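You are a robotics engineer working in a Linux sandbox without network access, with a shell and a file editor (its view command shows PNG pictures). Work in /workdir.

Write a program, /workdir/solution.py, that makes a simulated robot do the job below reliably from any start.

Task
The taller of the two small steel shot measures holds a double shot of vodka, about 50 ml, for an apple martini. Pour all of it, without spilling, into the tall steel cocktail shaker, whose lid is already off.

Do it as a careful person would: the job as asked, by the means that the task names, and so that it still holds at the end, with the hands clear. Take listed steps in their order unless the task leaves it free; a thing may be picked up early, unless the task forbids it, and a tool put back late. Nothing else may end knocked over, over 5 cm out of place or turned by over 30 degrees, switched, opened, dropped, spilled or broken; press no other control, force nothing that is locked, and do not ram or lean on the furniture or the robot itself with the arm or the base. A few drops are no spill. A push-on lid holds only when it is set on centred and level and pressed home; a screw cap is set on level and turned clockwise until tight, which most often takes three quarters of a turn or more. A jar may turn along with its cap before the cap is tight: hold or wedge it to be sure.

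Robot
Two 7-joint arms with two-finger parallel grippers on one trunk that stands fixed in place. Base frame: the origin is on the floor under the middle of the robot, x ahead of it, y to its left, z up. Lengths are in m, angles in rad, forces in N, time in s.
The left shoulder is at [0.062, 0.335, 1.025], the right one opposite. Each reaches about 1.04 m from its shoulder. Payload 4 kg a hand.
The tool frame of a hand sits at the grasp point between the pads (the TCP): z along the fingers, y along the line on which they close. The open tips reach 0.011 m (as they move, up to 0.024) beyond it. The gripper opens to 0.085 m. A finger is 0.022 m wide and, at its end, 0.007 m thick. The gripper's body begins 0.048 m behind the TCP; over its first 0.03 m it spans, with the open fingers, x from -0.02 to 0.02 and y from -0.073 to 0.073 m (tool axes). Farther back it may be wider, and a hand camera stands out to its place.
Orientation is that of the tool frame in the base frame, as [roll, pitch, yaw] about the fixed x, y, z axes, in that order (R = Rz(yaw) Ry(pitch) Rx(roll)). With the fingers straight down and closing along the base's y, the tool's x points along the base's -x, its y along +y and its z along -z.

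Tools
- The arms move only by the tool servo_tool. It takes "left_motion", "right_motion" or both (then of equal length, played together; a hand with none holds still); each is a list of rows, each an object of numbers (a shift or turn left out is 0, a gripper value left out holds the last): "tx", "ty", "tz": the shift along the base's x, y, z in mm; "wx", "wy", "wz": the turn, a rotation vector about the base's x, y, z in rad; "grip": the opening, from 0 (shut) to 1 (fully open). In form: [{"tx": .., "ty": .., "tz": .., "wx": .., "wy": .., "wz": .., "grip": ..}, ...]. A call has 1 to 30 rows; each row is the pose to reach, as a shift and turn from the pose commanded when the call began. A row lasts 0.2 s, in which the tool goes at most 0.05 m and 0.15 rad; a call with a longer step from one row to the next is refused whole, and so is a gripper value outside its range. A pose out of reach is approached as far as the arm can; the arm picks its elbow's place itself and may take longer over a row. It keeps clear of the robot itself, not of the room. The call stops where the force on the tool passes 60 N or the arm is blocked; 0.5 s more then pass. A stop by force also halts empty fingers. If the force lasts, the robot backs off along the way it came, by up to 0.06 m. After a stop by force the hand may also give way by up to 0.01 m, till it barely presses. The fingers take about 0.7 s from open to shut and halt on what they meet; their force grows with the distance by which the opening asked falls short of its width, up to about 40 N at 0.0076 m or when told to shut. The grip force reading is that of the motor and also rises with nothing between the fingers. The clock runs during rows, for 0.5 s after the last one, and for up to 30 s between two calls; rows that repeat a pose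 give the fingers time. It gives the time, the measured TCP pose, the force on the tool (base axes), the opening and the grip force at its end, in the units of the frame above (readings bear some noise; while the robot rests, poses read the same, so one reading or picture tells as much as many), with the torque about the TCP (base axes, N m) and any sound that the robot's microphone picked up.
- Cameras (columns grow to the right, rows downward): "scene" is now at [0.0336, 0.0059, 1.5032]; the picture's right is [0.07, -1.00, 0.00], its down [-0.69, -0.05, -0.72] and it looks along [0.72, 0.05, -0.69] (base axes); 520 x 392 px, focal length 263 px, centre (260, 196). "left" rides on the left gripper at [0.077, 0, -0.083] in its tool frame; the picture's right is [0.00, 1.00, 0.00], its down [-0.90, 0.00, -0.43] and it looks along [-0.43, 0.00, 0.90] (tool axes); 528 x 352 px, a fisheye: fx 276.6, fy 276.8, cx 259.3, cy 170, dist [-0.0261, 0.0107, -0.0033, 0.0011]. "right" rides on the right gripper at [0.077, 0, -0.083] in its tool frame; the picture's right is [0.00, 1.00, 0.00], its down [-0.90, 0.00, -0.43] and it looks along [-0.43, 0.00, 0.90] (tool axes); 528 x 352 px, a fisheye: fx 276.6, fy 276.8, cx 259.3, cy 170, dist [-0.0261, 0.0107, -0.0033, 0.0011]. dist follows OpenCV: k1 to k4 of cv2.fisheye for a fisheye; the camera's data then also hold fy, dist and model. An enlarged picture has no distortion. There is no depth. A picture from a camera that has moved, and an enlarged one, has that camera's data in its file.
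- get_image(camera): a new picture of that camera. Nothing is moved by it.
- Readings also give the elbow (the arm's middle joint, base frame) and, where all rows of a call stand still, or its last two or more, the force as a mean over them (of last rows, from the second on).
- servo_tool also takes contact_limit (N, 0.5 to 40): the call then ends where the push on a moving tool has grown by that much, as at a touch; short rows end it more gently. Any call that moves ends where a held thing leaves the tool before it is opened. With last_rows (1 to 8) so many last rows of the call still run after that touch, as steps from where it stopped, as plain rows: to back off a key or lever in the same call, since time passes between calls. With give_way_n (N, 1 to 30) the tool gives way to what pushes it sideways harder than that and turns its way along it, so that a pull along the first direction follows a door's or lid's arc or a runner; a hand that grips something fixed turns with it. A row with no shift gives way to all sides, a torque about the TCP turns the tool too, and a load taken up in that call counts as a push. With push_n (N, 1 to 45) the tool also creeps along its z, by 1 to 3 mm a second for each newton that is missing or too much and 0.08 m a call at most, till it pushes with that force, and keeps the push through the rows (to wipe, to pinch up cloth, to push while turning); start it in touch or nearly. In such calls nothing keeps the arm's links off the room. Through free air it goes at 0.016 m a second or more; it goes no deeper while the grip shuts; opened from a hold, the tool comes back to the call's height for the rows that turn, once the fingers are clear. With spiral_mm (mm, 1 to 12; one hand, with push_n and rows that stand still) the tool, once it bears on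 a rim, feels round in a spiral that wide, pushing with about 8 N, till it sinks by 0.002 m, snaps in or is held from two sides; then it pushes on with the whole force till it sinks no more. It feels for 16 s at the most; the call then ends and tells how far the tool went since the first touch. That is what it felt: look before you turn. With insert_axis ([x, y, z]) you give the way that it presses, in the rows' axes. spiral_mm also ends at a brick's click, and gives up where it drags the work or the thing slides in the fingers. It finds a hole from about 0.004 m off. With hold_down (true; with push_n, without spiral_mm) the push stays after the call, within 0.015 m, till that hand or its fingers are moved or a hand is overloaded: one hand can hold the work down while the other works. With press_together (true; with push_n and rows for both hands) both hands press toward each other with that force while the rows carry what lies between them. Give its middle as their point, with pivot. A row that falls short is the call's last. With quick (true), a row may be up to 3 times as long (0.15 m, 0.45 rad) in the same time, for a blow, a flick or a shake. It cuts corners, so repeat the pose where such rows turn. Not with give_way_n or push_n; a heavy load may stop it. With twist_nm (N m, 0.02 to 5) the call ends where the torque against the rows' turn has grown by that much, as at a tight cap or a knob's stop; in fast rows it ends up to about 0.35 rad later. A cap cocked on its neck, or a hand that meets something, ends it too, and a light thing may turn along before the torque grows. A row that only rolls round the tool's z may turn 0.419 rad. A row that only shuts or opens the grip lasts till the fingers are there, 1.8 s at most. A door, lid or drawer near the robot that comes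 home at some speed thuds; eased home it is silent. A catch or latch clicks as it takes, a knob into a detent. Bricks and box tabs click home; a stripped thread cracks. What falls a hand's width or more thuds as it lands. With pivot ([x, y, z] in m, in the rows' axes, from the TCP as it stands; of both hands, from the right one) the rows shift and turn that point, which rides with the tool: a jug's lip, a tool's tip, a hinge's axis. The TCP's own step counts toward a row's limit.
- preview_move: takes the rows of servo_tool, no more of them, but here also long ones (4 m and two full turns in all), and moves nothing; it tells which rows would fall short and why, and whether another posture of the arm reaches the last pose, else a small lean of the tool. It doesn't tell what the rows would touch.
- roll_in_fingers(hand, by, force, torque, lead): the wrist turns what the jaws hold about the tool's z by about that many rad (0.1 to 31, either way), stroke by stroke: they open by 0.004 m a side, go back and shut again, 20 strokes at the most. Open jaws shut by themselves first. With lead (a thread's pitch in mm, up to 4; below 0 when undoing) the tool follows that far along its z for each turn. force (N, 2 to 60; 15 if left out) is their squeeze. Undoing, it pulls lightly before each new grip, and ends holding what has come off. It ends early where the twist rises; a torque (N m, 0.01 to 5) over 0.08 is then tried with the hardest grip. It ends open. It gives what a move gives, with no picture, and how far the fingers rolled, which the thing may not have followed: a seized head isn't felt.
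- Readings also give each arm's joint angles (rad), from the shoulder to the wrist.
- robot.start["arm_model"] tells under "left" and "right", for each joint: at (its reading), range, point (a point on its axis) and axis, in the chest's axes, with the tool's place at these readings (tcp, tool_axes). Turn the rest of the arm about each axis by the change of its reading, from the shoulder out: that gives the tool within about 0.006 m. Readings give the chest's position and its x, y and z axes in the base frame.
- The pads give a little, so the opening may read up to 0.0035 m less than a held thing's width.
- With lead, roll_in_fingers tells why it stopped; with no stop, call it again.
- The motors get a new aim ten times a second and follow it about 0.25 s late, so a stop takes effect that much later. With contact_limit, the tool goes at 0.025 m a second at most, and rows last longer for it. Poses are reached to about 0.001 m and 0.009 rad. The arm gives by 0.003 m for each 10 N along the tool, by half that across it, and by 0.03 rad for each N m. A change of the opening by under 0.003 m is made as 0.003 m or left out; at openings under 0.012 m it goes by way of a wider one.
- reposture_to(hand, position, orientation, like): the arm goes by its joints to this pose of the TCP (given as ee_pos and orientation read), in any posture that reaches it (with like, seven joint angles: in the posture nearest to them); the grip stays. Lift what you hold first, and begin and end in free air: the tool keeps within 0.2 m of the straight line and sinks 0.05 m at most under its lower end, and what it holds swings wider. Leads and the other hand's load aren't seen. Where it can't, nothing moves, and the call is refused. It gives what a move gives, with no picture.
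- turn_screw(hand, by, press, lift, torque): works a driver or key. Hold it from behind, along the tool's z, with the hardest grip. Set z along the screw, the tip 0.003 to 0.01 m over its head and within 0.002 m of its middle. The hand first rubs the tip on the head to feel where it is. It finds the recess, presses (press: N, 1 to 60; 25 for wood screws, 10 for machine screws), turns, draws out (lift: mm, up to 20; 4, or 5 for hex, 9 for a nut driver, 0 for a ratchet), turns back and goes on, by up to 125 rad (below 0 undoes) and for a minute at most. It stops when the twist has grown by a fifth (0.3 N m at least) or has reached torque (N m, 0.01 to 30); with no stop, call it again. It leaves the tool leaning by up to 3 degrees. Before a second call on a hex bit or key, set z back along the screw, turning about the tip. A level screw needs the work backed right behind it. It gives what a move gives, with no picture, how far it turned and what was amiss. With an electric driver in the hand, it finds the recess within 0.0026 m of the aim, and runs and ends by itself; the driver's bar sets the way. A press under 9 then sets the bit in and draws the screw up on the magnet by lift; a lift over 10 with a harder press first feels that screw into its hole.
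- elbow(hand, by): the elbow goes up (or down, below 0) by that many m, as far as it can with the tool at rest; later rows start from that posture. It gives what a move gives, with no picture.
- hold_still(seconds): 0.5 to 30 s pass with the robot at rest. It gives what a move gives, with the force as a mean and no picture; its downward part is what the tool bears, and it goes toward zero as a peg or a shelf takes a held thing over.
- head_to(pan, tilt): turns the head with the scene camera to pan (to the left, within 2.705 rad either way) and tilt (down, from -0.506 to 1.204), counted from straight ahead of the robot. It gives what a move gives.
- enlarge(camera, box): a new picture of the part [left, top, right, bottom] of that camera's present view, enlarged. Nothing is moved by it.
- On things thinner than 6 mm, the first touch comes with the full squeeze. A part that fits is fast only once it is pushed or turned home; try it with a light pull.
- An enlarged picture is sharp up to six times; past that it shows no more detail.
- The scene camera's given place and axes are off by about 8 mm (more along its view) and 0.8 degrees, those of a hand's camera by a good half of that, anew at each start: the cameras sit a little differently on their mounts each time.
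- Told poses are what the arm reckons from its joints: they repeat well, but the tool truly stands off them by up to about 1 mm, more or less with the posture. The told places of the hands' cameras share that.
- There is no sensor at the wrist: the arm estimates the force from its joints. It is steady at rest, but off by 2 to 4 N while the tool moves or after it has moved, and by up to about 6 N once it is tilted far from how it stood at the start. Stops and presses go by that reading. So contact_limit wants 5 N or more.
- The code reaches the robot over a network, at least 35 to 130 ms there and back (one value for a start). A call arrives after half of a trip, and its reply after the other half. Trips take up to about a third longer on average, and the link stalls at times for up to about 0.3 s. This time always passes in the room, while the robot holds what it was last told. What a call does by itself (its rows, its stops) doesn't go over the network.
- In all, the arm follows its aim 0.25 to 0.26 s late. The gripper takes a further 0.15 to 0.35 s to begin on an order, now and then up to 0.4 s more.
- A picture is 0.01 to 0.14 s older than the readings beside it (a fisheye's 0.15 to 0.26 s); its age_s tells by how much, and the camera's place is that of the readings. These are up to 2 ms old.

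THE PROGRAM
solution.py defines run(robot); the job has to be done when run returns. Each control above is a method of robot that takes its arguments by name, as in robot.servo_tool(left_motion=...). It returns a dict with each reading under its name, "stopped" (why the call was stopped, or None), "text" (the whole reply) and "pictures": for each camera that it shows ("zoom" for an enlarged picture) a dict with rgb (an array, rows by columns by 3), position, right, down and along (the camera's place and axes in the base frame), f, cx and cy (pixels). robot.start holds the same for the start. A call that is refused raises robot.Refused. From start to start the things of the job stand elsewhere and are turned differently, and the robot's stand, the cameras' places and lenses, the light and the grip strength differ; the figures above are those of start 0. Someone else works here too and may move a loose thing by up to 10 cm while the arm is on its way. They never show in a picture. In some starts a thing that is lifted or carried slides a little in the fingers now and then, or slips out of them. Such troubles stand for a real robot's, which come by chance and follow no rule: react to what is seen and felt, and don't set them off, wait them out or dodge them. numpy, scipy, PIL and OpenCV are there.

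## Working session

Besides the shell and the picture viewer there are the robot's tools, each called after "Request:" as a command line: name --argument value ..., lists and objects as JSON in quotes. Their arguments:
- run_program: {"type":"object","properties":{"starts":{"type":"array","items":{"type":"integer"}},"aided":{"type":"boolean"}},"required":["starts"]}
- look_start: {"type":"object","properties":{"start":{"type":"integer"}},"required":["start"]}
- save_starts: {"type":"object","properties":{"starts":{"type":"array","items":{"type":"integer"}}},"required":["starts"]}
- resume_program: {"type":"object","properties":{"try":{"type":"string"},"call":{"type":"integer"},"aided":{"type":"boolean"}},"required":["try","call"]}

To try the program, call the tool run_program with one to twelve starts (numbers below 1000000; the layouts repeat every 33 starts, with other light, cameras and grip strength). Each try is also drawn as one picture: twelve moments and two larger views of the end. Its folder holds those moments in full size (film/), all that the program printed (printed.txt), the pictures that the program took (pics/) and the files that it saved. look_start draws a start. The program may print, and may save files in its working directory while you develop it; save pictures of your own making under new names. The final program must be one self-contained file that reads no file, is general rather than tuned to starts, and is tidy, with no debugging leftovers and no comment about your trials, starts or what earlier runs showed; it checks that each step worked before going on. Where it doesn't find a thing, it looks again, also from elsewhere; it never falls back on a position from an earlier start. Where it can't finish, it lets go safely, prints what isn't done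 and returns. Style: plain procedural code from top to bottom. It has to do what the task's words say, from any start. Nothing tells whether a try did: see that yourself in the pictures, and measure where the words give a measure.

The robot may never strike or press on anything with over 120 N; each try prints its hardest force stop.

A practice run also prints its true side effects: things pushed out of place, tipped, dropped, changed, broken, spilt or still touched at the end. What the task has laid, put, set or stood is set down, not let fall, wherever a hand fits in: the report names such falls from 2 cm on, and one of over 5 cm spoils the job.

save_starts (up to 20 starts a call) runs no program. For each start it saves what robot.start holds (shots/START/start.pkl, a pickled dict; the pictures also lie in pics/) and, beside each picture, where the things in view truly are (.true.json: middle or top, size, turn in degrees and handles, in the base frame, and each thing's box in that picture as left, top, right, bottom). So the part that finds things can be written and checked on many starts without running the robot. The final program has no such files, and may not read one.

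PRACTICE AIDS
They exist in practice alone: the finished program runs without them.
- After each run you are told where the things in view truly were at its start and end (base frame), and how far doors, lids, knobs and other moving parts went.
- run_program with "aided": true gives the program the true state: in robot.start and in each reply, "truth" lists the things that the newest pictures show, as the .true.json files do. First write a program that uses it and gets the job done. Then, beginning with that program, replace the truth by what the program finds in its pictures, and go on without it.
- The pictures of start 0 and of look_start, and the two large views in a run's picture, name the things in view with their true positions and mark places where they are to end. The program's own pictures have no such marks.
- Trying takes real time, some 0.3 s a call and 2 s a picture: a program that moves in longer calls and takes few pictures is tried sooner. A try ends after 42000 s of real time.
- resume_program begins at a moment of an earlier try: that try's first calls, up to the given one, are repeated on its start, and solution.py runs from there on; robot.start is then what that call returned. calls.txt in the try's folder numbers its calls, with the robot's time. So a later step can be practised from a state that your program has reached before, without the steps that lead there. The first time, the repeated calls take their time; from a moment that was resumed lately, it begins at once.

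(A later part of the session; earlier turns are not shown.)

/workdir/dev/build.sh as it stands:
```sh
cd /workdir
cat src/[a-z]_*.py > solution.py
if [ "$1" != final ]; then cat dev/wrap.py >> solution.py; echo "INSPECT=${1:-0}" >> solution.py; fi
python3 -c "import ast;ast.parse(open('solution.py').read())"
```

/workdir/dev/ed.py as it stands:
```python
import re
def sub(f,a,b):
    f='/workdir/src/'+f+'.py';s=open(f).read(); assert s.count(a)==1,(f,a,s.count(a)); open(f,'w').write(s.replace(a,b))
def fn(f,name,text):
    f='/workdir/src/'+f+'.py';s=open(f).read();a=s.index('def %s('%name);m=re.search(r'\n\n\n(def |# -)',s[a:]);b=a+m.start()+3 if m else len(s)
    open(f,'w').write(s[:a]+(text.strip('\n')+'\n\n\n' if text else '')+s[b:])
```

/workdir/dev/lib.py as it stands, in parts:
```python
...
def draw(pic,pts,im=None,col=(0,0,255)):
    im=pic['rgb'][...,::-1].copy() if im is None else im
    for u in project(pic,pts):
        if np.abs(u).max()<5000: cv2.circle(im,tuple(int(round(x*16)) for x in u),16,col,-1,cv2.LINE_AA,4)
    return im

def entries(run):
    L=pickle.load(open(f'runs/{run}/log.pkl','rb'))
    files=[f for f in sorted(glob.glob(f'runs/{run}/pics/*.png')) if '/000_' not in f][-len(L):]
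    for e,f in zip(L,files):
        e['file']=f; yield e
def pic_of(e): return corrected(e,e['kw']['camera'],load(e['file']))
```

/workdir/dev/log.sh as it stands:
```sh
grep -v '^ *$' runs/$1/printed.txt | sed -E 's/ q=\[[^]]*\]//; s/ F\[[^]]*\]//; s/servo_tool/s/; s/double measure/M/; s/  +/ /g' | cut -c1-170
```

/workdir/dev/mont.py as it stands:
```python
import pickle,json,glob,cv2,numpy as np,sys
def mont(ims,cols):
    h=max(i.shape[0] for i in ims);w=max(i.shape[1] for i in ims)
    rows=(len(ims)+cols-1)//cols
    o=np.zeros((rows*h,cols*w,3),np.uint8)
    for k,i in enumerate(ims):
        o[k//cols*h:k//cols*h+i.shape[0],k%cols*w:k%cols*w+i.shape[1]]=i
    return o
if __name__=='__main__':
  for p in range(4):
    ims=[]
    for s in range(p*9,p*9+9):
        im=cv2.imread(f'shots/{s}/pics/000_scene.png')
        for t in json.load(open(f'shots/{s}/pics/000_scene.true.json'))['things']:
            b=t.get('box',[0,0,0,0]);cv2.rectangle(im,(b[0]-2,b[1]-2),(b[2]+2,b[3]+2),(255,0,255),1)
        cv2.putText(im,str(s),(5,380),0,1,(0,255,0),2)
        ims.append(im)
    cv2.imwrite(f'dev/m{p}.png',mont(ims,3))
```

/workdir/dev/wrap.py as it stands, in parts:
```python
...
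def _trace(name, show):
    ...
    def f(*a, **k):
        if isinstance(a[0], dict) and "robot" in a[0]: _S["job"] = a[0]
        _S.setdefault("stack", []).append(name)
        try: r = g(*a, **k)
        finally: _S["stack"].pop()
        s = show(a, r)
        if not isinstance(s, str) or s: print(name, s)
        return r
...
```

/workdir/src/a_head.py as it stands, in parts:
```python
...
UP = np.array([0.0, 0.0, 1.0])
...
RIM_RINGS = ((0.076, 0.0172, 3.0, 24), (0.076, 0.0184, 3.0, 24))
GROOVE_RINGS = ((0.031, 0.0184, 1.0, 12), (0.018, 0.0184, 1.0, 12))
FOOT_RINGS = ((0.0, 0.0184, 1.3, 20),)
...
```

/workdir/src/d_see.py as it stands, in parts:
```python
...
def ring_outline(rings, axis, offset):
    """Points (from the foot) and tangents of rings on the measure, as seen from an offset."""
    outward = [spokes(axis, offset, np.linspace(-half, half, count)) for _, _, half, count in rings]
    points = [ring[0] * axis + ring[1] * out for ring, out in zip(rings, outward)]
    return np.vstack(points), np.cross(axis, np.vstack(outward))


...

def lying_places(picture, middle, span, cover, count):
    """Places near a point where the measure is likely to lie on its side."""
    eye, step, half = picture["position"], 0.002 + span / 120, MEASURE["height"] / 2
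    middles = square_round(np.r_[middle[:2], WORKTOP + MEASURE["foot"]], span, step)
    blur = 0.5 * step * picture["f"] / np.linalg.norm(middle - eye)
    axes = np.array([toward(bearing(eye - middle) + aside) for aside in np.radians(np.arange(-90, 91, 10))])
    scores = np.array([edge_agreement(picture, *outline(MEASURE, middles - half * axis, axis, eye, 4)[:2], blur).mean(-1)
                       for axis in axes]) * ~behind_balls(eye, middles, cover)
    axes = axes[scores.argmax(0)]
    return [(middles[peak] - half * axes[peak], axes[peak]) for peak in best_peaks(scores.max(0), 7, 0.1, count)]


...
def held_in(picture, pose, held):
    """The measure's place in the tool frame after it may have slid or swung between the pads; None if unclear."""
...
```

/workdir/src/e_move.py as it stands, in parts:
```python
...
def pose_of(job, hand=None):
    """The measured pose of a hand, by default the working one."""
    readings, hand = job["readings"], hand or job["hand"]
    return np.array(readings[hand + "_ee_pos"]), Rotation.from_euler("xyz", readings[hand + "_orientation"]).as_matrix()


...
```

Request:
run_program --starts '[3,4,5,6,9,10,11,22]' --aided true

```text
start 3: the program crashed; ended at 61 s after 34 calls; force stops 0; side effects: double measure tipped; spilled 47 ml or g; something was spilt; picture: runs/019_start3/film.png
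truly, at the start (base frame, m): double shot measure middle [0.569, 0.077, 0.958], turned 24.0 degrees; cocktail shaker middle [0.813, 0.034, 0.988], turned 19.0 degrees
truly, at the end (base frame, m): double shot measure middle [0.573, 0.099, 0.939], turned 8.0 degrees; cocktail shaker middle [0.813, 0.034, 0.988], turned 19.0 degrees; measuring teaspoon middle [0.646, 0.343, 0.923], turned -36.0 degrees; lemon half middle [0.288, 0.751, 0.932], turned 95.0 degrees; bar spoon middle [0.849, 0.198, 0.932], turned -50.0 degrees; side plate middle [0.322, 0.76, 0.93], turned -45.0 degrees; lemon half middle [0.346, 0.736, 0.932], turned -45.0 degrees; lemon half middle [0.331, 0.793, 0.932], turned 25.0 degrees; measuring tablespoon middle [0.711, 0.395, 0.925], turned -41.0 degrees
                                                                                                                                                                                                                                                                                                                                                                                                                                                                                                                                                                                                                                                                                                                                                                                                                                                                                                                                                                                                                                                                             
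Traceback (most recent call last):
  File "solution.py", line 1157, in run
    _run(_Proxy(robot))
    ~~~~^^^^^^^^^^^^^^^
  File "solution.py", line 1077, in run
    work(job)
    ~~~~^^^^^
  File "solution.py", line 1064, in work
    find_measure(job)
    ~~~~~~~~~~~~^^^^^
  File "solution.py", line 870, in find_measure
    place = look_again(job, SLIPPED_MEASURE, job["measure"], [job["hand"], "scene"])
  File "solution.py", line 798, in look_again
    found = seen_at(job, camera, vessel, place, 0.035) if in_sight(job, camera, vessel, place) else None
            ~~~~~~~^^^^^^^^^^^^^^^^^^^^^^^^^^^^^^^^^^^
  File "solution.py", line 1123, in f
    try: r = g(*a, **k)
             ~^^^^^^^^^
  File "solution.py", line 753, in seen_at
    quality, best = vessels_in(picture, vessel, place, margin, cover_of(job, camera), 4)[0]
                    ~~~~~~~~~~^^^^^^^^^^^^^^^^^^^^^^^^^^^^^^^^^^^^^^^^^^^^^^^^^^^^^^^^^^
  File "solution.py", line 1123, in f
    try: r = g(*a, **k)
             ~^^^^^^^^^
  File "solution.py", line 586, in vessels_in
    places += lying_places(picture, middle, span, count)
              ~~~~~~~~~~~~^^^^^^^^^^^^^^^^^^^^^^^^^^^^^^
TypeError: lying_places() missing 1 required positional argument: 'count'

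start 4: the program crashed; ended at 93 s after 50 calls; force stops 0; side effects: none; picture: runs/019_start4/film.png
truly, at the start (base frame, m): double shot measure middle [0.601, 0.069, 0.958], turned 134.0 degrees; cocktail shaker middle [0.895, -0.122, 0.988], turned -110.0 degrees
truly, at the end (base frame, m): double shot measure middle [0.6, 0.07, 0.958], turned 129.0 degrees; cocktail shaker middle [0.895, -0.122, 0.988], turned -110.0 degrees; measuring teaspoon middle [0.682, 0.307, 0.923], turned -36.0 degrees; bar spoon middle [0.884, 0.162, 0.932], turned -50.0 degrees; lemon half middle [0.324, 0.716, 0.932], turned 95.0 degrees; measuring tablespoon middle [0.747, 0.36, 0.925], turned -41.0 degrees; side plate middle [0.357, 0.725, 0.93], turned -45.0 degrees; lemon half middle [0.366, 0.758, 0.932], turned 25.0 degrees; lemon half middle [0.381, 0.7, 0.932], turned -45.0 degrees
                                                                                                                                                                                                                                                                                                                                                                                                                                                                                                                                                                                                                                                                                                                                                                                                                                                                                                                                                                                                                                                                             
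Traceback (most recent call last):
  File "solution.py", line 1157, in run
    _run(_Proxy(robot))
    ~~~~^^^^^^^^^^^^^^^
  File "solution.py", line 1077, in run
    work(job)
    ~~~~^^^^^
  File "solution.py", line 1064, in work
    find_measure(job)
    ~~~~~~~~~~~~^^^^^
  File "solution.py", line 870, in find_measure
    place = look_again(job, SLIPPED_MEASURE, job["measure"], [job["hand"], "scene"])
  File "solution.py", line 798, in look_again
    found = seen_at(job, camera, vessel, place, 0.035) if in_sight(job, camera, vessel, place) else None
            ~~~~~~~^^^^^^^^^^^^^^^^^^^^^^^^^^^^^^^^^^^
  File "solution.py", line 1123, in f
    try: r = g(*a, **k)
             ~^^^^^^^^^
  File "solution.py", line 753, in seen_at
    quality, best = vessels_in(picture, vessel, place, margin, cover_of(job, camera), 4)[0]
                    ~~~~~~~~~~^^^^^^^^^^^^^^^^^^^^^^^^^^^^^^^^^^^^^^^^^^^^^^^^^^^^^^^^^^
  File "solution.py", line 1123, in f
    try: r = g(*a, **k)
             ~^^^^^^^^^
  File "solution.py", line 586, in vessels_in
    places += lying_places(picture, middle, span, count)
              ~~~~~~~~~~~~^^^^^^^^^^^^^^^^^^^^^^^^^^^^^^
TypeError: lying_places() missing 1 required positional argument: 'count'

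start 5: the program crashed; ended at 101 s after 52 calls; force stops 0; side effects: none; picture: runs/019_start5/film.png
truly, at the start (base frame, m): double shot measure middle [0.486, -0.202, 0.958], turned -147.0 degrees; cocktail shaker middle [0.539, -0.639, 0.988], turned 68.0 degrees; lemon half middle [0.735, 0.327, 0.932], turned 50.0 degrees; side plate middle [0.765, 0.31, 0.93], turned -90.0 degrees; lemon half middle [0.765, 0.276, 0.932], turned -90.0 degrees
truly, at the end (base frame, m): double shot measure middle [0.487, -0.203, 0.958], turned -125.0 degrees; cocktail shaker middle [0.539, -0.639, 0.988], turned 68.0 degrees; measuring teaspoon middle [0.699, -0.215, 0.923], turned -81.0 degrees; measuring tablespoon middle [0.782, -0.224, 0.925], turned -86.0 degrees; measuring jug middle [0.77, -0.027, 0.974], turned -78.0 degrees; bar spoon middle [0.74, -0.461, 0.932], turned -95.0 degrees
                                                                                                                                                                                                                                                                                                                                                                                                                                                                                                                                                                                                                                                                                                                                                                                                                                                                                                                                                                                                                                                                             
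Traceback (most recent call last):
  File "solution.py", line 1157, in run
    _run(_Proxy(robot))
    ~~~~^^^^^^^^^^^^^^^
  File "solution.py", line 1077, in run
    work(job)
    ~~~~^^^^^
  File "solution.py", line 1064, in work
    find_measure(job)
    ~~~~~~~~~~~~^^^^^
  File "solution.py", line 870, in find_measure
    place = look_again(job, SLIPPED_MEASURE, job["measure"], [job["hand"], "scene"])
  File "solution.py", line 798, in look_again
    found = seen_at(job, camera, vessel, place, 0.035) if in_sight(job, camera, vessel, place) else None
            ~~~~~~~^^^^^^^^^^^^^^^^^^^^^^^^^^^^^^^^^^^
  File "solution.py", line 1123, in f
    try: r = g(*a, **k)
             ~^^^^^^^^^
  File "solution.py", line 753, in seen_at
    quality, best = vessels_in(picture, vessel, place, margin, cover_of(job, camera), 4)[0]
                    ~~~~~~~~~~^^^^^^^^^^^^^^^^^^^^^^^^^^^^^^^^^^^^^^^^^^^^^^^^^^^^^^^^^^
  File "solution.py", line 1123, in f
    try: r = g(*a, **k)
             ~^^^^^^^^^
  File "solution.py", line 586, in vessels_in
    places += lying_places(picture, middle, span, count)
              ~~~~~~~~~~~~^^^^^^^^^^^^^^^^^^^^^^^^^^^^^^
TypeError: lying_places() missing 1 required positional argument: 'count'

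start 6: the program crashed; ended at 96 s after 56 calls; force stops 0; side effects: none; picture: runs/019_start6/film.png
truly, at the start (base frame, m): double shot measure middle [0.689, -0.125, 0.958], turned 115.0 degrees; cocktail shaker middle [0.706, 0.087, 0.988], turned 35.0 degrees
truly, at the end (base frame, m): double shot measure middle [0.69, -0.12, 0.958], turned 142.0 degrees; cocktail shaker middle [0.706, 0.087, 0.988], turned 35.0 degrees; lemon half middle [0.323, 0.716, 0.932], turned 95.0 degrees; side plate middle [0.357, 0.725, 0.93], turned -45.0 degrees; bar spoon middle [0.884, 0.163, 0.932], turned -50.0 degrees; lemon half middle [0.366, 0.758, 0.932], turned 25.0 degrees; lemon half middle [0.381, 0.701, 0.932], turned -45.0 degrees
                                                                                                                                                                                                                                                                                                                                                                                                                                                                                                                                                                                                                                                                                                                                                                                                                                                                                                                                                                                                                                                                             
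Traceback (most recent call last):
  File "solution.py", line 1157, in run
    _run(_Proxy(robot))
    ~~~~^^^^^^^^^^^^^^^
  File "solution.py", line 1077, in run
    work(job)
    ~~~~^^^^^
  File "solution.py", line 1064, in work
    find_measure(job)
    ~~~~~~~~~~~~^^^^^
  File "solution.py", line 870, in find_measure
    place = look_again(job, SLIPPED_MEASURE, job["measure"], [job["hand"], "scene"])
  File "solution.py", line 798, in look_again
    found = seen_at(job, camera, vessel, place, 0.035) if in_sight(job, camera, vessel, place) else None
            ~~~~~~~^^^^^^^^^^^^^^^^^^^^^^^^^^^^^^^^^^^
  File "solution.py", line 1123, in f
    try: r = g(*a, **k)
             ~^^^^^^^^^
  File "solution.py", line 753, in seen_at
    quality, best = vessels_in(picture, vessel, place, margin, cover_of(job, camera), 4)[0]
                    ~~~~~~~~~~^^^^^^^^^^^^^^^^^^^^^^^^^^^^^^^^^^^^^^^^^^^^^^^^^^^^^^^^^^
  File "solution.py", line 1123, in f
    try: r = g(*a, **k)
             ~^^^^^^^^^
  File "solution.py", line 586, in vessels_in
    places += lying_places(picture, middle, span, count)
              ~~~~~~~~~~~~^^^^^^^^^^^^^^^^^^^^^^^^^^^^^^
TypeError: lying_places() missing 1 required positional argument: 'count'

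start 9: the program crashed; ended at 90 s after 54 calls; force stops 0; side effects: none; picture: runs/019_start9/film.png
truly, at the start (base frame, m): double shot measure middle [0.646, 0.169, 0.958], turned -44.0 degrees; cocktail shaker middle [0.733, -0.025, 0.988], turned 150.0 degrees
truly, at the end (base frame, m): double shot measure middle [0.646, 0.168, 0.958], turned -48.0 degrees; cocktail shaker middle [0.733, -0.025, 0.988], turned 150.0 degrees; measuring teaspoon middle [0.717, 0.343, 0.923], turned -36.0 degrees; measuring tablespoon middle [0.782, 0.395, 0.925], turned -41.0 degrees; bar spoon middle [0.92, 0.198, 0.932], turned -50.0 degrees; measuring jug middle [0.634, 0.525, 0.974], turned -33.0 degrees; single shot measure middle [0.856, 0.467, 0.933], turned -55.0 degrees
                                                                                                                                                                                                                                                                                                                                                                                                                                                                                                                                                                                                                                                                                                                                                                                                                                                                                                                                                                                                                                                                             
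Traceback (most recent call last):
  File "solution.py", line 1157, in run
    _run(_Proxy(robot))
    ~~~~^^^^^^^^^^^^^^^
  File "solution.py", line 1077, in run
    work(job)
    ~~~~^^^^^
  File "solution.py", line 1064, in work
    find_measure(job)
    ~~~~~~~~~~~~^^^^^
  File "solution.py", line 870, in find_measure
    place = look_again(job, SLIPPED_MEASURE, job["measure"], [job["hand"], "scene"])
  File "solution.py", line 798, in look_again
    found = seen_at(job, camera, vessel, place, 0.035) if in_sight(job, camera, vessel, place) else None
            ~~~~~~~^^^^^^^^^^^^^^^^^^^^^^^^^^^^^^^^^^^
  File "solution.py", line 1123, in f
    try: r = g(*a, **k)
             ~^^^^^^^^^
  File "solution.py", line 753, in seen_at
    quality, best = vessels_in(picture, vessel, place, margin, cover_of(job, camera), 4)[0]
                    ~~~~~~~~~~^^^^^^^^^^^^^^^^^^^^^^^^^^^^^^^^^^^^^^^^^^^^^^^^^^^^^^^^^^
  File "solution.py", line 1123, in f
    try: r = g(*a, **k)
             ~^^^^^^^^^
  File "solution.py", line 586, in vessels_in
    places += lying_places(picture, middle, span, count)
              ~~~~~~~~~~~~^^^^^^^^^^^^^^^^^^^^^^^^^^^^^^
TypeError: lying_places() missing 1 required positional argument: 'count'

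start 10: the program crashed; ended at 60 s after 37 calls; force stops 0; side effects: double measure tipped; spilled 48 ml or g; something was spilt; picture: runs/019_start10/film.png
truly, at the start (base frame, m): double shot measure middle [0.897, 0.055, 0.958], turned -125.0 degrees; cocktail shaker middle [0.687, -0.018, 0.988], turned 123.0 degrees
truly, at the end (base frame, m): double shot measure middle [0.946, 0.061, 0.939], turned -74.0 degrees; cocktail shaker middle [0.687, -0.018, 0.988], turned 123.0 degrees; bar spoon middle [0.884, 0.233, 0.932], turned -50.0 degrees; shaker lid middle [1.103, 0.24, 0.948], turned -45.0 degrees; ice tongs middle [1.148, -0.075, 0.931], turned -42.0 degrees; cocktail strainer middle [1.154, 0.11, 0.927], turned -37.0 degrees; measuring teaspoon middle [0.682, 0.378, 0.923], turned -36.0 degrees; measuring tablespoon middle [0.747, 0.43, 0.925], turned -41.0 degrees
                                                                                                                                                                                                                                                                                                                                                                                                                                                                                                                                                                                                                                                                                                                                                                                                                                                                                                                                                                                                                                                                             
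Traceback (most recent call last):
  File "solution.py", line 1157, in run
    _run(_Proxy(robot))
    ~~~~^^^^^^^^^^^^^^^
  File "solution.py", line 1077, in run
    work(job)
    ~~~~^^^^^
  File "solution.py", line 1064, in work
    find_measure(job)
    ~~~~~~~~~~~~^^^^^
  File "solution.py", line 870, in find_measure
    place = look_again(job, SLIPPED_MEASURE, job["measure"], [job["hand"], "scene"])
  File "solution.py", line 798, in look_again
    found = seen_at(job, camera, vessel, place, 0.035) if in_sight(job, camera, vessel, place) else None
            ~~~~~~~^^^^^^^^^^^^^^^^^^^^^^^^^^^^^^^^^^^
  File "solution.py", line 1123, in f
    try: r = g(*a, **k)
             ~^^^^^^^^^
  File "solution.py", line 753, in seen_at
    quality, best = vessels_in(picture, vessel, place, margin, cover_of(job, camera), 4)[0]
                    ~~~~~~~~~~^^^^^^^^^^^^^^^^^^^^^^^^^^^^^^^^^^^^^^^^^^^^^^^^^^^^^^^^^^
  File "solution.py", line 1123, in f
    try: r = g(*a, **k)
             ~^^^^^^^^^
  File "solution.py", line 586, in vessels_in
    places += lying_places(picture, middle, span, count)
              ~~~~~~~~~~~~^^^^^^^^^^^^^^^^^^^^^^^^^^^^^^
TypeError: lying_places() missing 1 required positional argument: 'count'

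start 11: the program crashed; ended at 103 s after 55 calls; force stops 0; side effects: none; picture: runs/019_start11/film.png
truly, at the start (base frame, m): double shot measure middle [0.382, -0.295, 0.958], turned -6.0 degrees; cocktail shaker middle [0.536, -0.528, 0.988], turned -150.0 degrees; lemon half middle [0.685, 0.327, 0.932], turned 50.0 degrees; side plate middle [0.715, 0.31, 0.93], turned -90.0 degrees; lemon half middle [0.715, 0.275, 0.932], turned -90.0 degrees; lemon half middle [0.745, 0.327, 0.932], turned -20.0 degrees
truly, at the end (base frame, m): double shot measure middle [0.378, -0.32, 0.958], turned 22.0 degrees; cocktail shaker middle [0.536, -0.528, 0.988], turned -150.0 degrees; measuring teaspoon middle [0.649, -0.215, 0.923], turned -81.0 degrees; bar spoon middle [0.69, -0.461, 0.932], turned -95.0 degrees; measuring tablespoon middle [0.732, -0.224, 0.925], turned -86.0 degrees
                                                                                                                                                                                                                                                                                                                                                                                                                                                                                                                                                                                                                                                                                                                                                                                                                                                                                                                                                                                                                                                                             
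Traceback (most recent call last):
  File "solution.py", line 1157, in run
    _run(_Proxy(robot))
    ~~~~^^^^^^^^^^^^^^^
  File "solution.py", line 1077, in run
    work(job)
    ~~~~^^^^^
  File "solution.py", line 1064, in work
    find_measure(job)
    ~~~~~~~~~~~~^^^^^
  File "solution.py", line 870, in find_measure
    place = look_again(job, SLIPPED_MEASURE, job["measure"], [job["hand"], "scene"])
  File "solution.py", line 798, in look_again
    found = seen_at(job, camera, vessel, place, 0.035) if in_sight(job, camera, vessel, place) else None
            ~~~~~~~^^^^^^^^^^^^^^^^^^^^^^^^^^^^^^^^^^^
  File "solution.py", line 1123, in f
    try: r = g(*a, **k)
             ~^^^^^^^^^
  File "solution.py", line 753, in seen_at
    quality, best = vessels_in(picture, vessel, place, margin, cover_of(job, camera), 4)[0]
                    ~~~~~~~~~~^^^^^^^^^^^^^^^^^^^^^^^^^^^^^^^^^^^^^^^^^^^^^^^^^^^^^^^^^^
  File "solution.py", line 1123, in f
    try: r = g(*a, **k)
             ~^^^^^^^^^
  File "solution.py", line 586, in vessels_in
    places += lying_places(picture, middle, span, count)
              ~~~~~~~~~~~~^^^^^^^^^^^^^^^^^^^^^^^^^^^^^^
TypeError: lying_places() missing 1 required positional argument: 'count'

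start 22: the program crashed; ended at 115 s after 57 calls; force stops 0; side effects: none; picture: runs/019_start22/film.png
truly, at the start (base frame, m): double shot measure middle [0.39, -0.379, 0.958], turned -55.0 degrees; cocktail shaker middle [0.402, -0.869, 0.988], turned 149.0 degrees; lemon half middle [0.685, 0.227, 0.932], turned 50.0 degrees; side plate middle [0.715, 0.21, 0.93], turned -90.0 degrees; lemon half middle [0.715, 0.176, 0.932], turned -90.0 degrees; lemon half middle [0.745, 0.227, 0.932], turned -20.0 degrees
truly, at the end (base frame, m): double shot measure middle [0.39, -0.361, 0.958], turned -57.0 degrees; cocktail shaker middle [0.402, -0.869, 0.988], turned 149.0 degrees; measuring teaspoon middle [0.649, -0.315, 0.923], turned -81.0 degrees; measuring tablespoon middle [0.732, -0.324, 0.925], turned -86.0 degrees; bar spoon middle [0.69, -0.561, 0.932], turned -95.0 degrees; measuring jug middle [0.72, -0.127, 0.974], turned -78.0 degrees
                                                                                                                                                                                                                                                                                                                                                                                                                                                                                                                                                                                                                                                                                                                                                                                                                                                                                                                                                                                                                                                                             
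Traceback (most recent call last):
  File "solution.py", line 1157, in run
    _run(_Proxy(robot))
    ~~~~^^^^^^^^^^^^^^^
  File "solution.py", line 1077, in run
    work(job)
    ~~~~^^^^^
  File "solution.py", line 1064, in work
    find_measure(job)
    ~~~~~~~~~~~~^^^^^
  File "solution.py", line 870, in find_measure
    place = look_again(job, SLIPPED_MEASURE, job["measure"], [job["hand"], "scene"])
  File "solution.py", line 798, in look_again
    found = seen_at(job, camera, vessel, place, 0.035) if in_sight(job, camera, vessel, place) else None
            ~~~~~~~^^^^^^^^^^^^^^^^^^^^^^^^^^^^^^^^^^^
  File "solution.py", line 1123, in f
    try: r = g(*a, **k)
             ~^^^^^^^^^
  File "solution.py", line 753, in seen_at
    quality, best = vessels_in(picture, vessel, place, margin, cover_of(job, camera), 4)[0]
                    ~~~~~~~~~~^^^^^^^^^^^^^^^^^^^^^^^^^^^^^^^^^^^^^^^^^^^^^^^^^^^^^^^^^^
  File "solution.py", line 1123, in f
    try: r = g(*a, **k)
             ~^^^^^^^^^
  File "solution.py", line 586, in vessels_in
    places += lying_places(picture, middle, span, count)
              ~~~~~~~~~~~~^^^^^^^^^^^^^^^^^^^^^^^^^^^^^^
TypeError: lying_places() missing 1 required positional argument: 'count'
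```

```bash
cd /workdir; cat > /tmp/e.py <<'E'
exec(open('/workdir/dev/ed.py').read())
sub('d_see','lying_places(picture, middle, span, count)\n    return','lying_places(picture, middle, span, cover, count)\n    return')
s=open('dev/wrap.py').read()
s=s.replace('    finally:\n        _pk','    except Exception:\n        print("CRASH", _tb.format_exc())\n    finally:\n        _pk')
open('dev/wrap.py','w').write(s)
E
python3 /tmp/e.py; bash dev/build.sh 0; for s in 3 10; do echo == $s; bash dev/log.sh 019_start$s | grep -B8 -A14 '^take_measure' | cut -c1-200; done; echo; echo == old 3;  bash dev/log.sh 018_start3 | grep -A26 '^reach_around' | cut -c1-200
```

```text
== 3
seen_at right M [0.5706 0.0772] err [1.6 0.2]
 #22 s[3] t=47.5 right [0.5637, 0.0742, 0.9642] open 0.0474 cup [-3.7 -0. 7.8] tilt 0 
 #23 s[1] t=48.8 right [0.5636, 0.0742, 0.9642] open 0.0433 cup [-3.7 0. 7.9] tilt 0 
 #24 s[1] t=50.0 right [0.5636, 0.0742, 0.9642] open 0.0400 cup [-3.7 0. 7.9] tilt 0 
 #25 s[1] t=51.2 right [0.5637, 0.0742, 0.9642] open 0.0374 cup [-3.7 -0. 7.8] tilt 0 
 #26 s[1] t=52.5 right [0.5636, 0.0742, 0.9642] open 0.0366 cup [-3.7 -0. 7.9] tilt 0 
 #27 s[1] t=53.7 right [0.5636, 0.0742, 0.9642] open 0.0366 cup [-3.7 -0. 7.9] tilt 0 
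 #28 s[1] t=55.0 right [0.5636, 0.0741, 0.9642] open 0.0366 cup [-3.7 -0.1 7.9] tilt 0 
take_measure True
 #30 s[7] t=57.2 right [0.5633, 0.0744, 1.122] open 0.0259 cup [-160.7 -40. 88. ] tilt 94 stopped in row 7 (right hand): the held thing left the tool; the commanded pose 
The measure slipped out of the fingers.
still_held False
 MOVED double shot measure [0.57, 0.123, 0.941] [0.573, 0.099, 0.939] at call 31
 #31 hold_still[0] t=58.8 right [0.5634, 0.0743, 1.1219] open 0.0263 cup [-165.3 -17.6 80.7] tilt 90 
 #32 s[3] t=59.9 right [0.5628, 0.0756, 1.1559] open 0.0263 cup [-197.1 -16.2 92.6] tilt 90 
 #33 s[1] t=61.3 right [0.5632, 0.0748, 1.1551] open 0.0851 cup [-196.6 -16.9 91.9] tilt 90 
real time 167
Traceback (most recent call last):
 File "solution.py", line 1157, in run
== 10
seen_at left M [0.8989 0.0548] err [ 1.9 -0.2]
 #25 s[3] t=46.9 left [0.8943, 0.0613, 0.9642] open 0.0463 cup [-3.5 1.3 8.5] tilt 0 
 #26 s[1] t=48.1 left [0.8948, 0.0612, 0.9634] open 0.0432 cup [-2.9 1.6 7.8] tilt 0 
 #27 s[1] t=49.4 left [0.8948, 0.0612, 0.9635] open 0.0403 cup [-3. 1.6 7.9] tilt 0 
 #28 s[1] t=50.6 left [0.8948, 0.0612, 0.9635] open 0.0372 cup [-3.3 1.1 7.1] tilt 0 
 #29 s[1] t=51.9 left [0.8948, 0.0612, 0.9635] open 0.0369 cup [-3.3 1.1 7.1] tilt 0 
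 #30 s[1] t=52.8 left [0.8947, 0.0612, 0.9635] open 0.0369 cup [-3.2 1. 7.2] tilt 0 
 #31 s[1] t=53.5 left [0.8947, 0.0612, 0.9635] open 0.0369 cup [-3.2 1. 7.2] tilt 0 
take_measure True
 #33 s[7] t=55.4 left [0.8937, 0.0605, 1.1091] open 0.0260 cup [-152.5 -43.7 75.3] tilt 91 stopped in row 6 (left hand): the held thing left the tool; the commanded pose 
The measure slipped out of the fingers.
still_held False
 MOVED double shot measure [0.94, 0.07, 0.94] [0.946, 0.061, 0.939] at call 34
 #34 hold_still[0] t=56.9 left [0.8938, 0.0605, 1.1088] open 0.0260 cup [-149.4 -43.6 85.6] tilt 90 
 #35 s[4] t=58.2 left [0.8932, 0.0599, 1.1549] open 0.0260 cup [-192.4 -44.5 101.9] tilt 90 
 #36 s[1] t=59.6 left [0.894, 0.0608, 1.1548] open 0.0853 cup [-192.3 -43.5 102. ] tilt 90 
real time 132
Traceback (most recent call last):
 File "solution.py", line 1157, in run

== old 3
reach_around True
 #28 s[3] t=49.0 right [0.5654, 0.0746, 0.9643] open 0.0474 cup [-4.4 -0.5 6.2] tilt 0 
 #29 s[1] t=50.3 right [0.5654, 0.0746, 0.9643] open 0.0433 cup [-4.4 -0.5 6.2] tilt 0 
 #30 s[1] t=51.5 right [0.5654, 0.0746, 0.9643] open 0.0400 cup [-4.4 -0.5 6.2] tilt 0 
 #31 s[1] t=52.8 right [0.5654, 0.0746, 0.9643] open 0.0374 cup [-4.4 -0.5 6.2] tilt 0 
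 #32 s[1] t=54.0 right [0.5653, 0.0746, 0.9643] open 0.0363 cup [-4.4 -0.4 6.3] tilt 0 
 #33 s[1] t=55.3 right [0.5653, 0.0746, 0.9643] open 0.0363 cup [-4.4 -0.4 6.3] tilt 0 
 #34 s[1] t=56.5 right [0.5653, 0.0745, 0.9643] open 0.0363 cup [-4.4 -0.5 6.3] tilt 0 
still_held c [-3.8 -0.6 8.7] tilt 0.0
 #36 s[7] t=58.7 right [0.5652, 0.0743, 1.1215] open 0.0363 cup [-4.5 -0.7 6.6] tilt 0 
still_held c [-3.8 -0.6 8.7] tilt 0.1
lift True
vessels_in #38 shaker [0.81, 0.81, 0.16]
seen_at right shaker [0.8175 0.037 0.9195] err [ 4.5 3. -0.5]
 #39 preview every row is in reach
choose_pour [14. 40.]
 #40 s[9] t=62.1 right [0.7593, -0.0512, 1.1201] open 0.0363 cup [-4. -0. 6.7] tilt 0 
still_held c [-3.8 -0.6 8.7] tilt 0.1
vessels_in #42 shaker [0.73, 0.73, 0.15]
seen_at right shaker [0.8163 0.0369 0.9183] err [ 3.3 2.9 -1.7]
 #43 s[30] t=69.3 right [0.8389, 0.0137, 1.1028] open 0.0363 cup [-4.1 0.1 6.7] tilt 98 
 #44 s[3] t=70.6 right [0.8332, 0.0225, 1.1103] open 0.0363 cup [-4.2 0.6 6.5] tilt 115 
 #45 hold_still[0] t=73.6 right [0.8334, 0.0223, 1.1098] open 0.0363 cup [-3.7 0.4 6.7] tilt 115 
still_held c [-3.8 -0.6 8.7] tilt 114.7
 #47 s[28] t=80.3 right [0.8067, 0.0295, 1.1191] open 0.0363 cup [-4.5 -0.7 5.5] tilt 0 
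pour True
still_held c [-3.8 -0.6 8.7] tilt 0.2
```

```bash
cd /workdir; python3 - <<'E'
exec(open('/workdir/dev/lib.py').read())
for r in ['018_start%d'%s for s in range(6)]+['019_start%d'%s for s in (3,4,5,6,9,10,11,22)]:
    print(r,[(e['n'],e['readings'][e['hand']+'_opening'],e['readings'][e['hand']+'_grasp_force']) for e in entries(r) if e['held'] is not None and e['kw']['camera']!='scene'][:4])
E
for s in 4 5 6 9 11 22; do echo == $s; bash dev/log.sh 019_start$s | sed -n '/^take_measure/,/^real time/p' | grep -E '^ #|MOVED|choose|NONE' | grep -v preview | sed -E 's/(left|right) \[[^]]*\] //; s/open //; s/cup //' | cut -c1-110 | tr '\n' '|'; echo; done
```

```text
018_start0 [(26, 0.036, 39.2), (28, 0.036, 39.1), (31, 0.036, 39.1), (32, 0.036, 39.1)]
018_start1 [(29, 0.0365, 23.7), (31, 0.0365, 23.6), (32, 0.0365, 23.6), (35, 0.0365, 23.2)]
018_start2 [(33, 0.0365, 31.2), (35, 0.0365, 31.0), (36, 0.0365, 31.0), (39, 0.0365, 31.8)]
018_start3 [(35, 0.0363, 42.5), (37, 0.0363, 42.6), (38, 0.0363, 42.6), (41, 0.0363, 42.5)]
018_start4 [(29, 0.0364, 22.8), (31, 0.0364, 22.6), (32, 0.0364, 22.6), (35, 0.0359, 21.9)]
018_start5 [(48, 0.036, 28.5), (50, 0.036, 28.4), (53, 0.036, 28.0), (54, 0.036, 28.0)]
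019_start3 [(29, 0.0366, 42.9)]
019_start4 [(27, 0.0364, 22.7), (29, 0.0364, 21.7), (30, 0.0364, 21.7), (33, 0.0364, 22.2)]
019_start5 [(30, 0.036, 28.3), (32, 0.036, 27.8), (35, 0.036, 28.1), (36, 0.036, 28.1)]
019_start6 [(33, 0.0368, 24.2), (35, 0.0368, 24.4), (36, 0.0368, 24.4), (39, 0.0364, 24.0)]
019_start9 [(31, 0.0368, 33.0), (33, 0.0368, 32.7), (34, 0.0368, 32.7), (37, 0.0368, 33.2)]
019_start10 [(32, 0.0369, 36.3)]
019_start11 [(32, 0.036, 43.9), (34, 0.036, 43.2), (37, 0.036, 44.0), (38, 0.036, 44.0)]
019_start22 [(35, 0.0368, 32.6), (37, 0.0368, 32.8), (40, 0.0368, 33.1), (41, 0.0368, 33.1)]
== 4
 #28 s[7] t=56.4 0.0364 [-3.6 0.1 6.7] tilt 0 |choose {'heading': -10, 'lip': 55} cost 4.1| #32 s[11] t=60.5 0.0364 [-3.7 -0.4 7. ] tilt 0 | #35 s[27] t=66.9 0.0364 [-3.7 0.2 6.9] tilt 116 | #36 hold_still[0] t=70.0 0.0364 [-3.6 0.3 7.1] tilt 116 | #38 s[22] t=75.2 0.0364 [-4. -0.2 6.6] tilt 0 |choose {'heading': 25, 'tilt': 0} cost 0.8| #41 s[20] t=80.4 0.0364 [-3. -0.5 7. ] tilt 0 | #43 s[3] t=81.8 0.0364 [-4. -0. 7.4] tilt 0 | #45 s[17] t=84.9 0.0364 [-3.6 -0.2 7.5] tilt 0 stopped in row 11 (right hand): the force on the tool changed | #46 s[5] t=86.9 0.0603 [-3.4 -0.4 6.7] tilt 0 | #47 hold_still[0] t=88.4 0.0603 [-3.4 -0.4 6.7] tilt 0 | #48 s[8] t=91.3 0.0603 [-183.1 -0.9 71.3] tilt 0 | #49 s[1] t=93.3 0.0853 [-184.1 -0.6 71.7] tilt 0 |
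== 5
 #31 s[7] t=63.4 0.0360 [-3. -0. 6.8] tilt 0 |choose {'heading': 28, 'lip': 40} cost 2.6| #34 s[16] t=68.0 0.0360 [-11.2 0.7 6.9] tilt 1 | #37 s[29] t=74.9 0.0360 [-11.8 -0.5 7.1] tilt 115 | #38 hold_still[0] t=78.0 0.0360 [-11.7 -0.3 7.2] tilt 115 | #40 s[24] t=83.6 0.0360 [-11.8 0.2 6.6] tilt 1 |choose {'heading': 89, 'tilt': 0} cost 0.0| #43 s[24] t=89.8 0.0360 [-13.9 -0.4 6.2] tilt 2 | #45 s[3] t=91.2 0.0360 [-14.5 0.1 6.5] tilt 0 | #47 s[17] t=93.8 0.0360 [-14.2 0. 6.4] tilt 0 stopped in row 9 (right hand): the force on the tool changed by| #48 s[5] t=95.9 0.0600 [-14.2 0.1 6.4] tilt 0 | #49 hold_still[0] t=97.5 0.0600 [-14.2 0.1 6.4] tilt 0 | #50 s[8] t=99.7 0.0600 [-182. -0.9 75.5] tilt 0 | #51 s[1] t=100.8 0.0852 [-182.2 -0.9 75.5] tilt 0 |
== 6
 #34 s[7] t=60.2 0.0368 [-0.4 2.3 17.9] tilt 0 |choose {'heading': 34, 'lip': -40} cost 3.5| #38 s[9] t=63.8 0.0364 [-0.6 1.4 17.7] tilt 4 | #41 s[29] t=70.8 0.0364 [-0.5 -0.7 21.3] tilt 117 | #42 hold_still[0] t=73.9 0.0364 [-0.5 -0.9 21.2] tilt 117 | #44 s[24] t=79.6 0.0364 [-2.5 1.1 20.3] tilt 2 |choose {'heading': 19, 'tilt': 0} cost 0.4| #47 s[15] t=84.0 0.0364 [-6.2 2. 20.4] tilt 1 | #49 s[3] t=85.5 0.0364 [-5.9 1.5 21.2] tilt 0 | #51 s[17] t=88.5 0.0364 [-5.8 1.1 20.8] tilt 0 stopped in row 10 (right hand): the force on the tool changed | #52 s[5] t=90.9 0.0605 [-5.5 1.1 20.8] tilt 0 | #53 hold_still[0] t=92.6 0.0605 [-5.5 1.1 20.8] tilt 0 | #54 s[8] t=94.8 0.0605 [-182.5 0.6 76.2] tilt 0 | #55 s[1] t=96.0 0.0852 [-182.9 0.6 76. ] tilt 0 |
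== 9
 #32 s[7] t=56.2 0.0368 [-3.1 -1. 8.4] tilt 0 |choose {'heading': -16, 'lip': -40} cost 3.2| #36 s[7] t=59.1 0.0368 [-2.5 -1. 8.3] tilt 0 | #39 s[29] t=66.0 0.0364 [-2.7 1.5 7.9] tilt 116 | #40 hold_still[0] t=69.0 0.0364 [-3.2 1.2 8.6] tilt 116 | #42 s[24] t=74.6 0.0364 [-3.7 -1.4 7.5] tilt 1 |choose {'heading': 8, 'tilt': 0} cost 0.6| #45 s[15] t=78.8 0.0360 [-11.2 -1.2 6. ] tilt 1 | #47 s[3] t=80.2 0.0360 [-11.8 -1.4 5.7] tilt 1 | #49 s[17] t=83.1 0.0360 [-12.3 -1. 5.5] tilt 1 stopped in row 11 (left hand): the force on the tool changed b| #50 s[5] t=85.3 0.0601 [-12. -1. 5.6] tilt 0 | #51 hold_still[0] t=86.8 0.0601 [-12. -1.1 5.6] tilt 0 | #52 s[8] t=89.1 0.0601 [-183.9 -1.4 72.4] tilt 0 | #53 s[1] t=90.4 0.0853 [-182.8 -1.3 71.9] tilt 0 |
== 11
 #33 s[7] t=67.3 0.0360 [-2.4 -0.7 9.3] tilt 0 |choose {'heading': 36, 'lip': 40} cost 3.4| #36 s[12] t=71.1 0.0360 [-2.5 -0.7 8.5] tilt 12 | #39 s[30] t=78.2 0.0360 [-1. -0.1 9. ] tilt 124 | #40 s[1] t=79.0 0.0360 [-1. 0.5 9.2] tilt 125 | #41 hold_still[0] t=82.1 0.0360 [-1.1 0.4 9.2] tilt 125 | #43 s[26] t=88.1 0.0360 [-5.5 -0.4 11.3] tilt 13 |choose {'heading': 79, 'tilt': 0} cost 0.0| #46 s[17] t=93.0 0.0360 [-5.1 -1.1 11.3] tilt 13 | #48 s[3] t=94.4 0.0360 [-5.3 -0.1 11.1] tilt 13 | #50 s[17] t=96.3 0.0360 [-5.4 -0.3 11.1] tilt 13 stopped in row 5 (right hand): the force on the tool changed| #51 s[5] t=98.2 0.0600 [-18.2 -0.2 2.1] tilt 0 | #52 hold_still[0] t=99.8 0.0600 [-18.2 -0.2 2.1] tilt 0 | #53 s[8] t=102.0 0.0600 [-150.4 -1.1 128.1] tilt 0 | #54 s[1] t=103.1 0.0853 [-149.9 0.5 128.3] tilt 0 |
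== 22
 #36 s[7] t=75.0 0.0368 [-2.5 0.1 8.6] tilt 0 |choose {'heading': -46, 'lip': -40} cost 3.7| #39 s[13] t=79.1 0.0368 [-3.1 0.4 8.7] tilt 10 | #42 s[30] t=87.3 0.0368 [-2.4 -0.1 8.4] tilt 123 | #43 hold_still[0] t=90.4 0.0368 [-2.1 -0.4 8.3] tilt 123 | #45 s[26] t=96.7 0.0368 [-3.5 0. 8.3] tilt 10 |choose {'heading': -80, 'tilt': 0} cost 1.0| #48 s[25] t=103.3 0.0368 [-3.4 0.1 9.3] tilt 10 | #50 s[3] t=104.8 0.0368 [-3.4 -0.2 8.8] tilt 10 | #52 s[17] t=107.4 0.0368 [-2.8 -0.1 7.9] tilt 9 stopped in row 9 (right hand): the force on the tool changed | #53 s[5] t=109.6 0.0605 [-12.2 -1.8 1.7] tilt 0 | #54 hold_still[0] t=111.2 0.0605 [-12.2 -1.8 1.7] tilt 0 | #55 s[8] t=113.4 0.0605 [-152.6 -0.4 125.3] tilt 0 | #56 s[1] t=114.6 0.0851 [-152.6 -0.4 125. ] tilt 0 |
```

View /workdir/runs/019_start3/film.png

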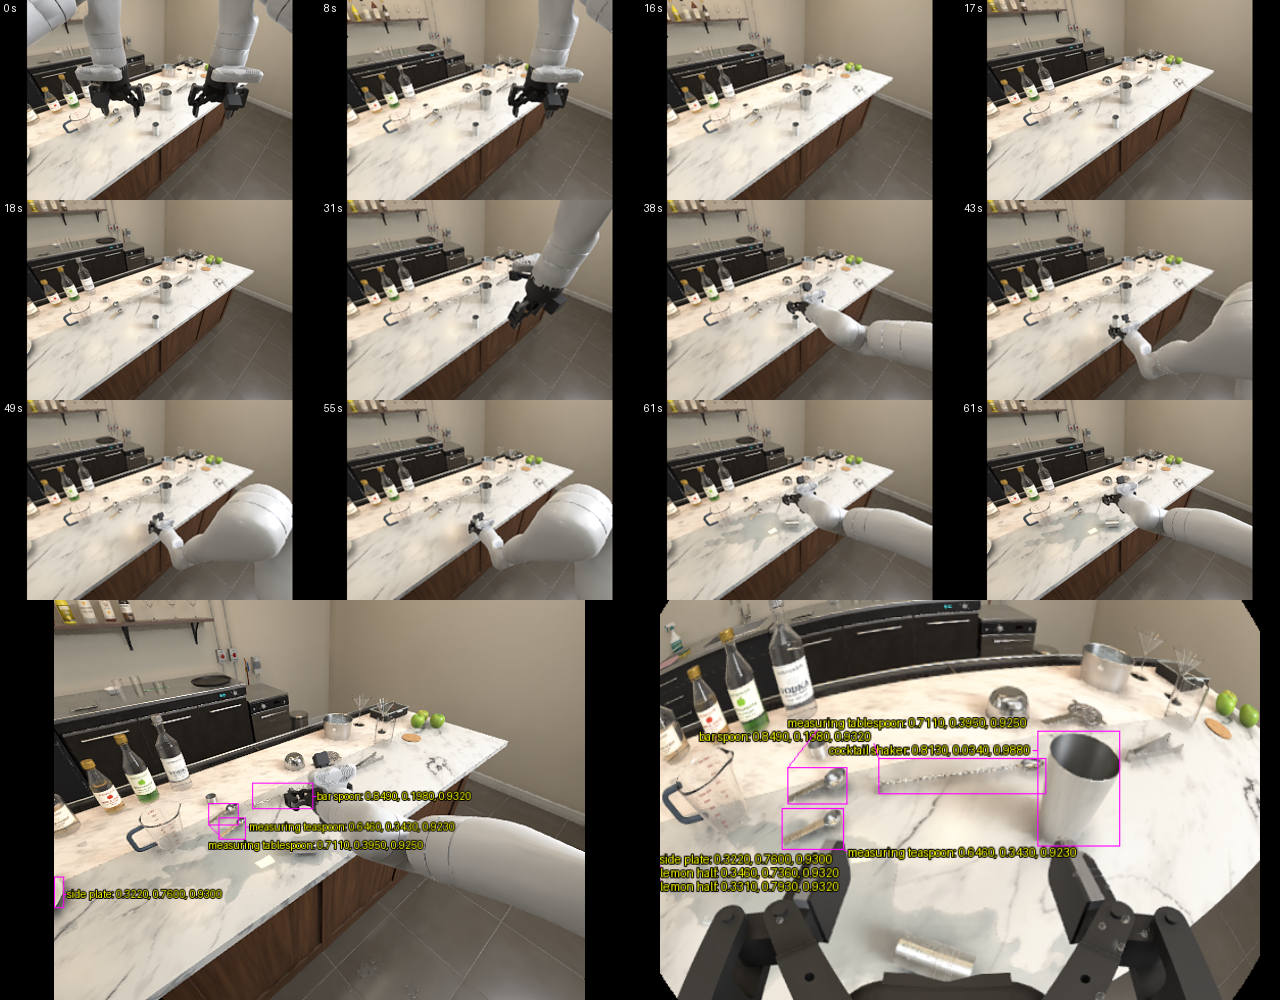

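```bash
cd /workdir; for s in 11 22 6; do bash dev/log.sh 019_start$s | grep -E 'still_held|held_in|camera_off' | tr '\n' '|'; echo; done; cat dev/t5.py; cat > dev/t9.py <<'E'
exec(open('/workdir/dev/lib.py').read())
ims=[]
for run in sys.argv[1:]:
    for e in entries(run):
        if e['held'] is not None and e['stage'][-1:] in (['still_held'],['take_measure']):
            p=pic_of(e);pose=pose_of(e);h=held_in(p,pose,e['held'])
            pts=ring_outline(RIM_RINGS+GROOVE_RINGS+FOOT_RINGS,(h or e['held'])[1],-UP)[0]+(h or e['held'])[0]
            ims.append(cv2.resize(draw(p,pose[0]+pts@pose[1].T,col=(0,255,0) if h else (0,0,255)),None,fx=.75,fy=.75))
cv2.imwrite('dev/v.png',mont([i for k,i in enumerate(ims) if k%7 in (0,2,3,6)],4))
E
python3 dev/t9.py 019_start11 019_start22
```

```text
camera_offset [ 0.0123 -0.0004 -0.0078]|still_held c [ 4.3 -1.6 16. ] tilt 11.9|still_held c [ 6.3 -1.6 13.6] tilt 0.2|still_held c [ 6.3 -1.6 13.6] tilt 115.9|still_held c [ 3.3 -1.9 17. ] tilt 0.3|still_held c [ 4.8 -1.5 15.5] tilt 0.2|still_held c [ 4.8 -1.5 15.5] tilt 0.2|
camera_offset [-0.0029 -0. 0.0089]|still_held c [-0.2 0.3 15.9] tilt 9.5|still_held c [-0.2 0.3 15.9] tilt 0.2|still_held c [-0.2 0.3 15.9] tilt 115.8|still_held c [ 1.4 0.3 13.7] tilt 0.3|still_held c [ 1.4 0.3 13.7] tilt 0.1|still_held c [ 1.4 0.3 13.7] tilt 0.1|
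camera_offset None|camera_offset None|camera_offset None|camera_offset None|still_held c [-3.4 -1.6 17.9] tilt 3.4|still_held c [-1.6 -2.9 9.1] tilt 4.4|still_held c [-2.8 -2.9 11.6] tilt 115.9|still_held c [-3.2 -2.6 11.5] tilt 1.6|still_held c [-6.2 -2.3 12. ] tilt 0.2|still_held c [-6.2 -2.3 12. ] tilt 0.2|
exec(open('/workdir/dev/lib.py').read())
ims=[]
_ea=edge_agreement
def edge_agreement(*a):
    global last;last=_ea(*a);return last
for run in sys.argv[1:]:
  held=None
  for e in entries(run):
    if e['held'] is None: held=None
    if e['held'] is None or e['name']!='enlarge' or e['kw']['camera']=='scene' or 'seen_at' in e['stage']: continue
    p=pic_of(e);h=e['hand'];pose=pose_of(e,h)
    held=held or e['held'];t0=time.time();r=held_in(p,pose,held);dt=time.time()-t0
    T=e['truth'].get('double shot measure')
    im=draw(p,outline(MEASURE,pose[0]+pose[1]@held[0],pose[1]@held[1],p['position'])[0],col=(0,255,0))
    bad=r is None
    if r:
        c=pose[0]+pose[1]@(r[0]+.038*r[1]);tilt=np.degrees(np.arccos((pose[1]@r[1])[2]))
        print(run,e['n'],'c',(r[0]+.038*r[1])*1000,'err',(c-T['centre'])@pose[1]*1000,'tilt %.1f'%tilt,T['tilt'],'rim %.2f'%last[:,:48].mean(1).max(),'%.2fs'%dt)
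        im=draw(p,outline(MEASURE,pose[0]+pose[1]@r[0],pose[1]@r[1],p['position'])[0],im);held=r;bad=abs(tilt-T['tilt'])>2
    else: print(run,e['n'],None)
    if bad: ims.append(im)
if ims: cv2.imwrite('dev/v.png',mont(ims[:6],3))
```

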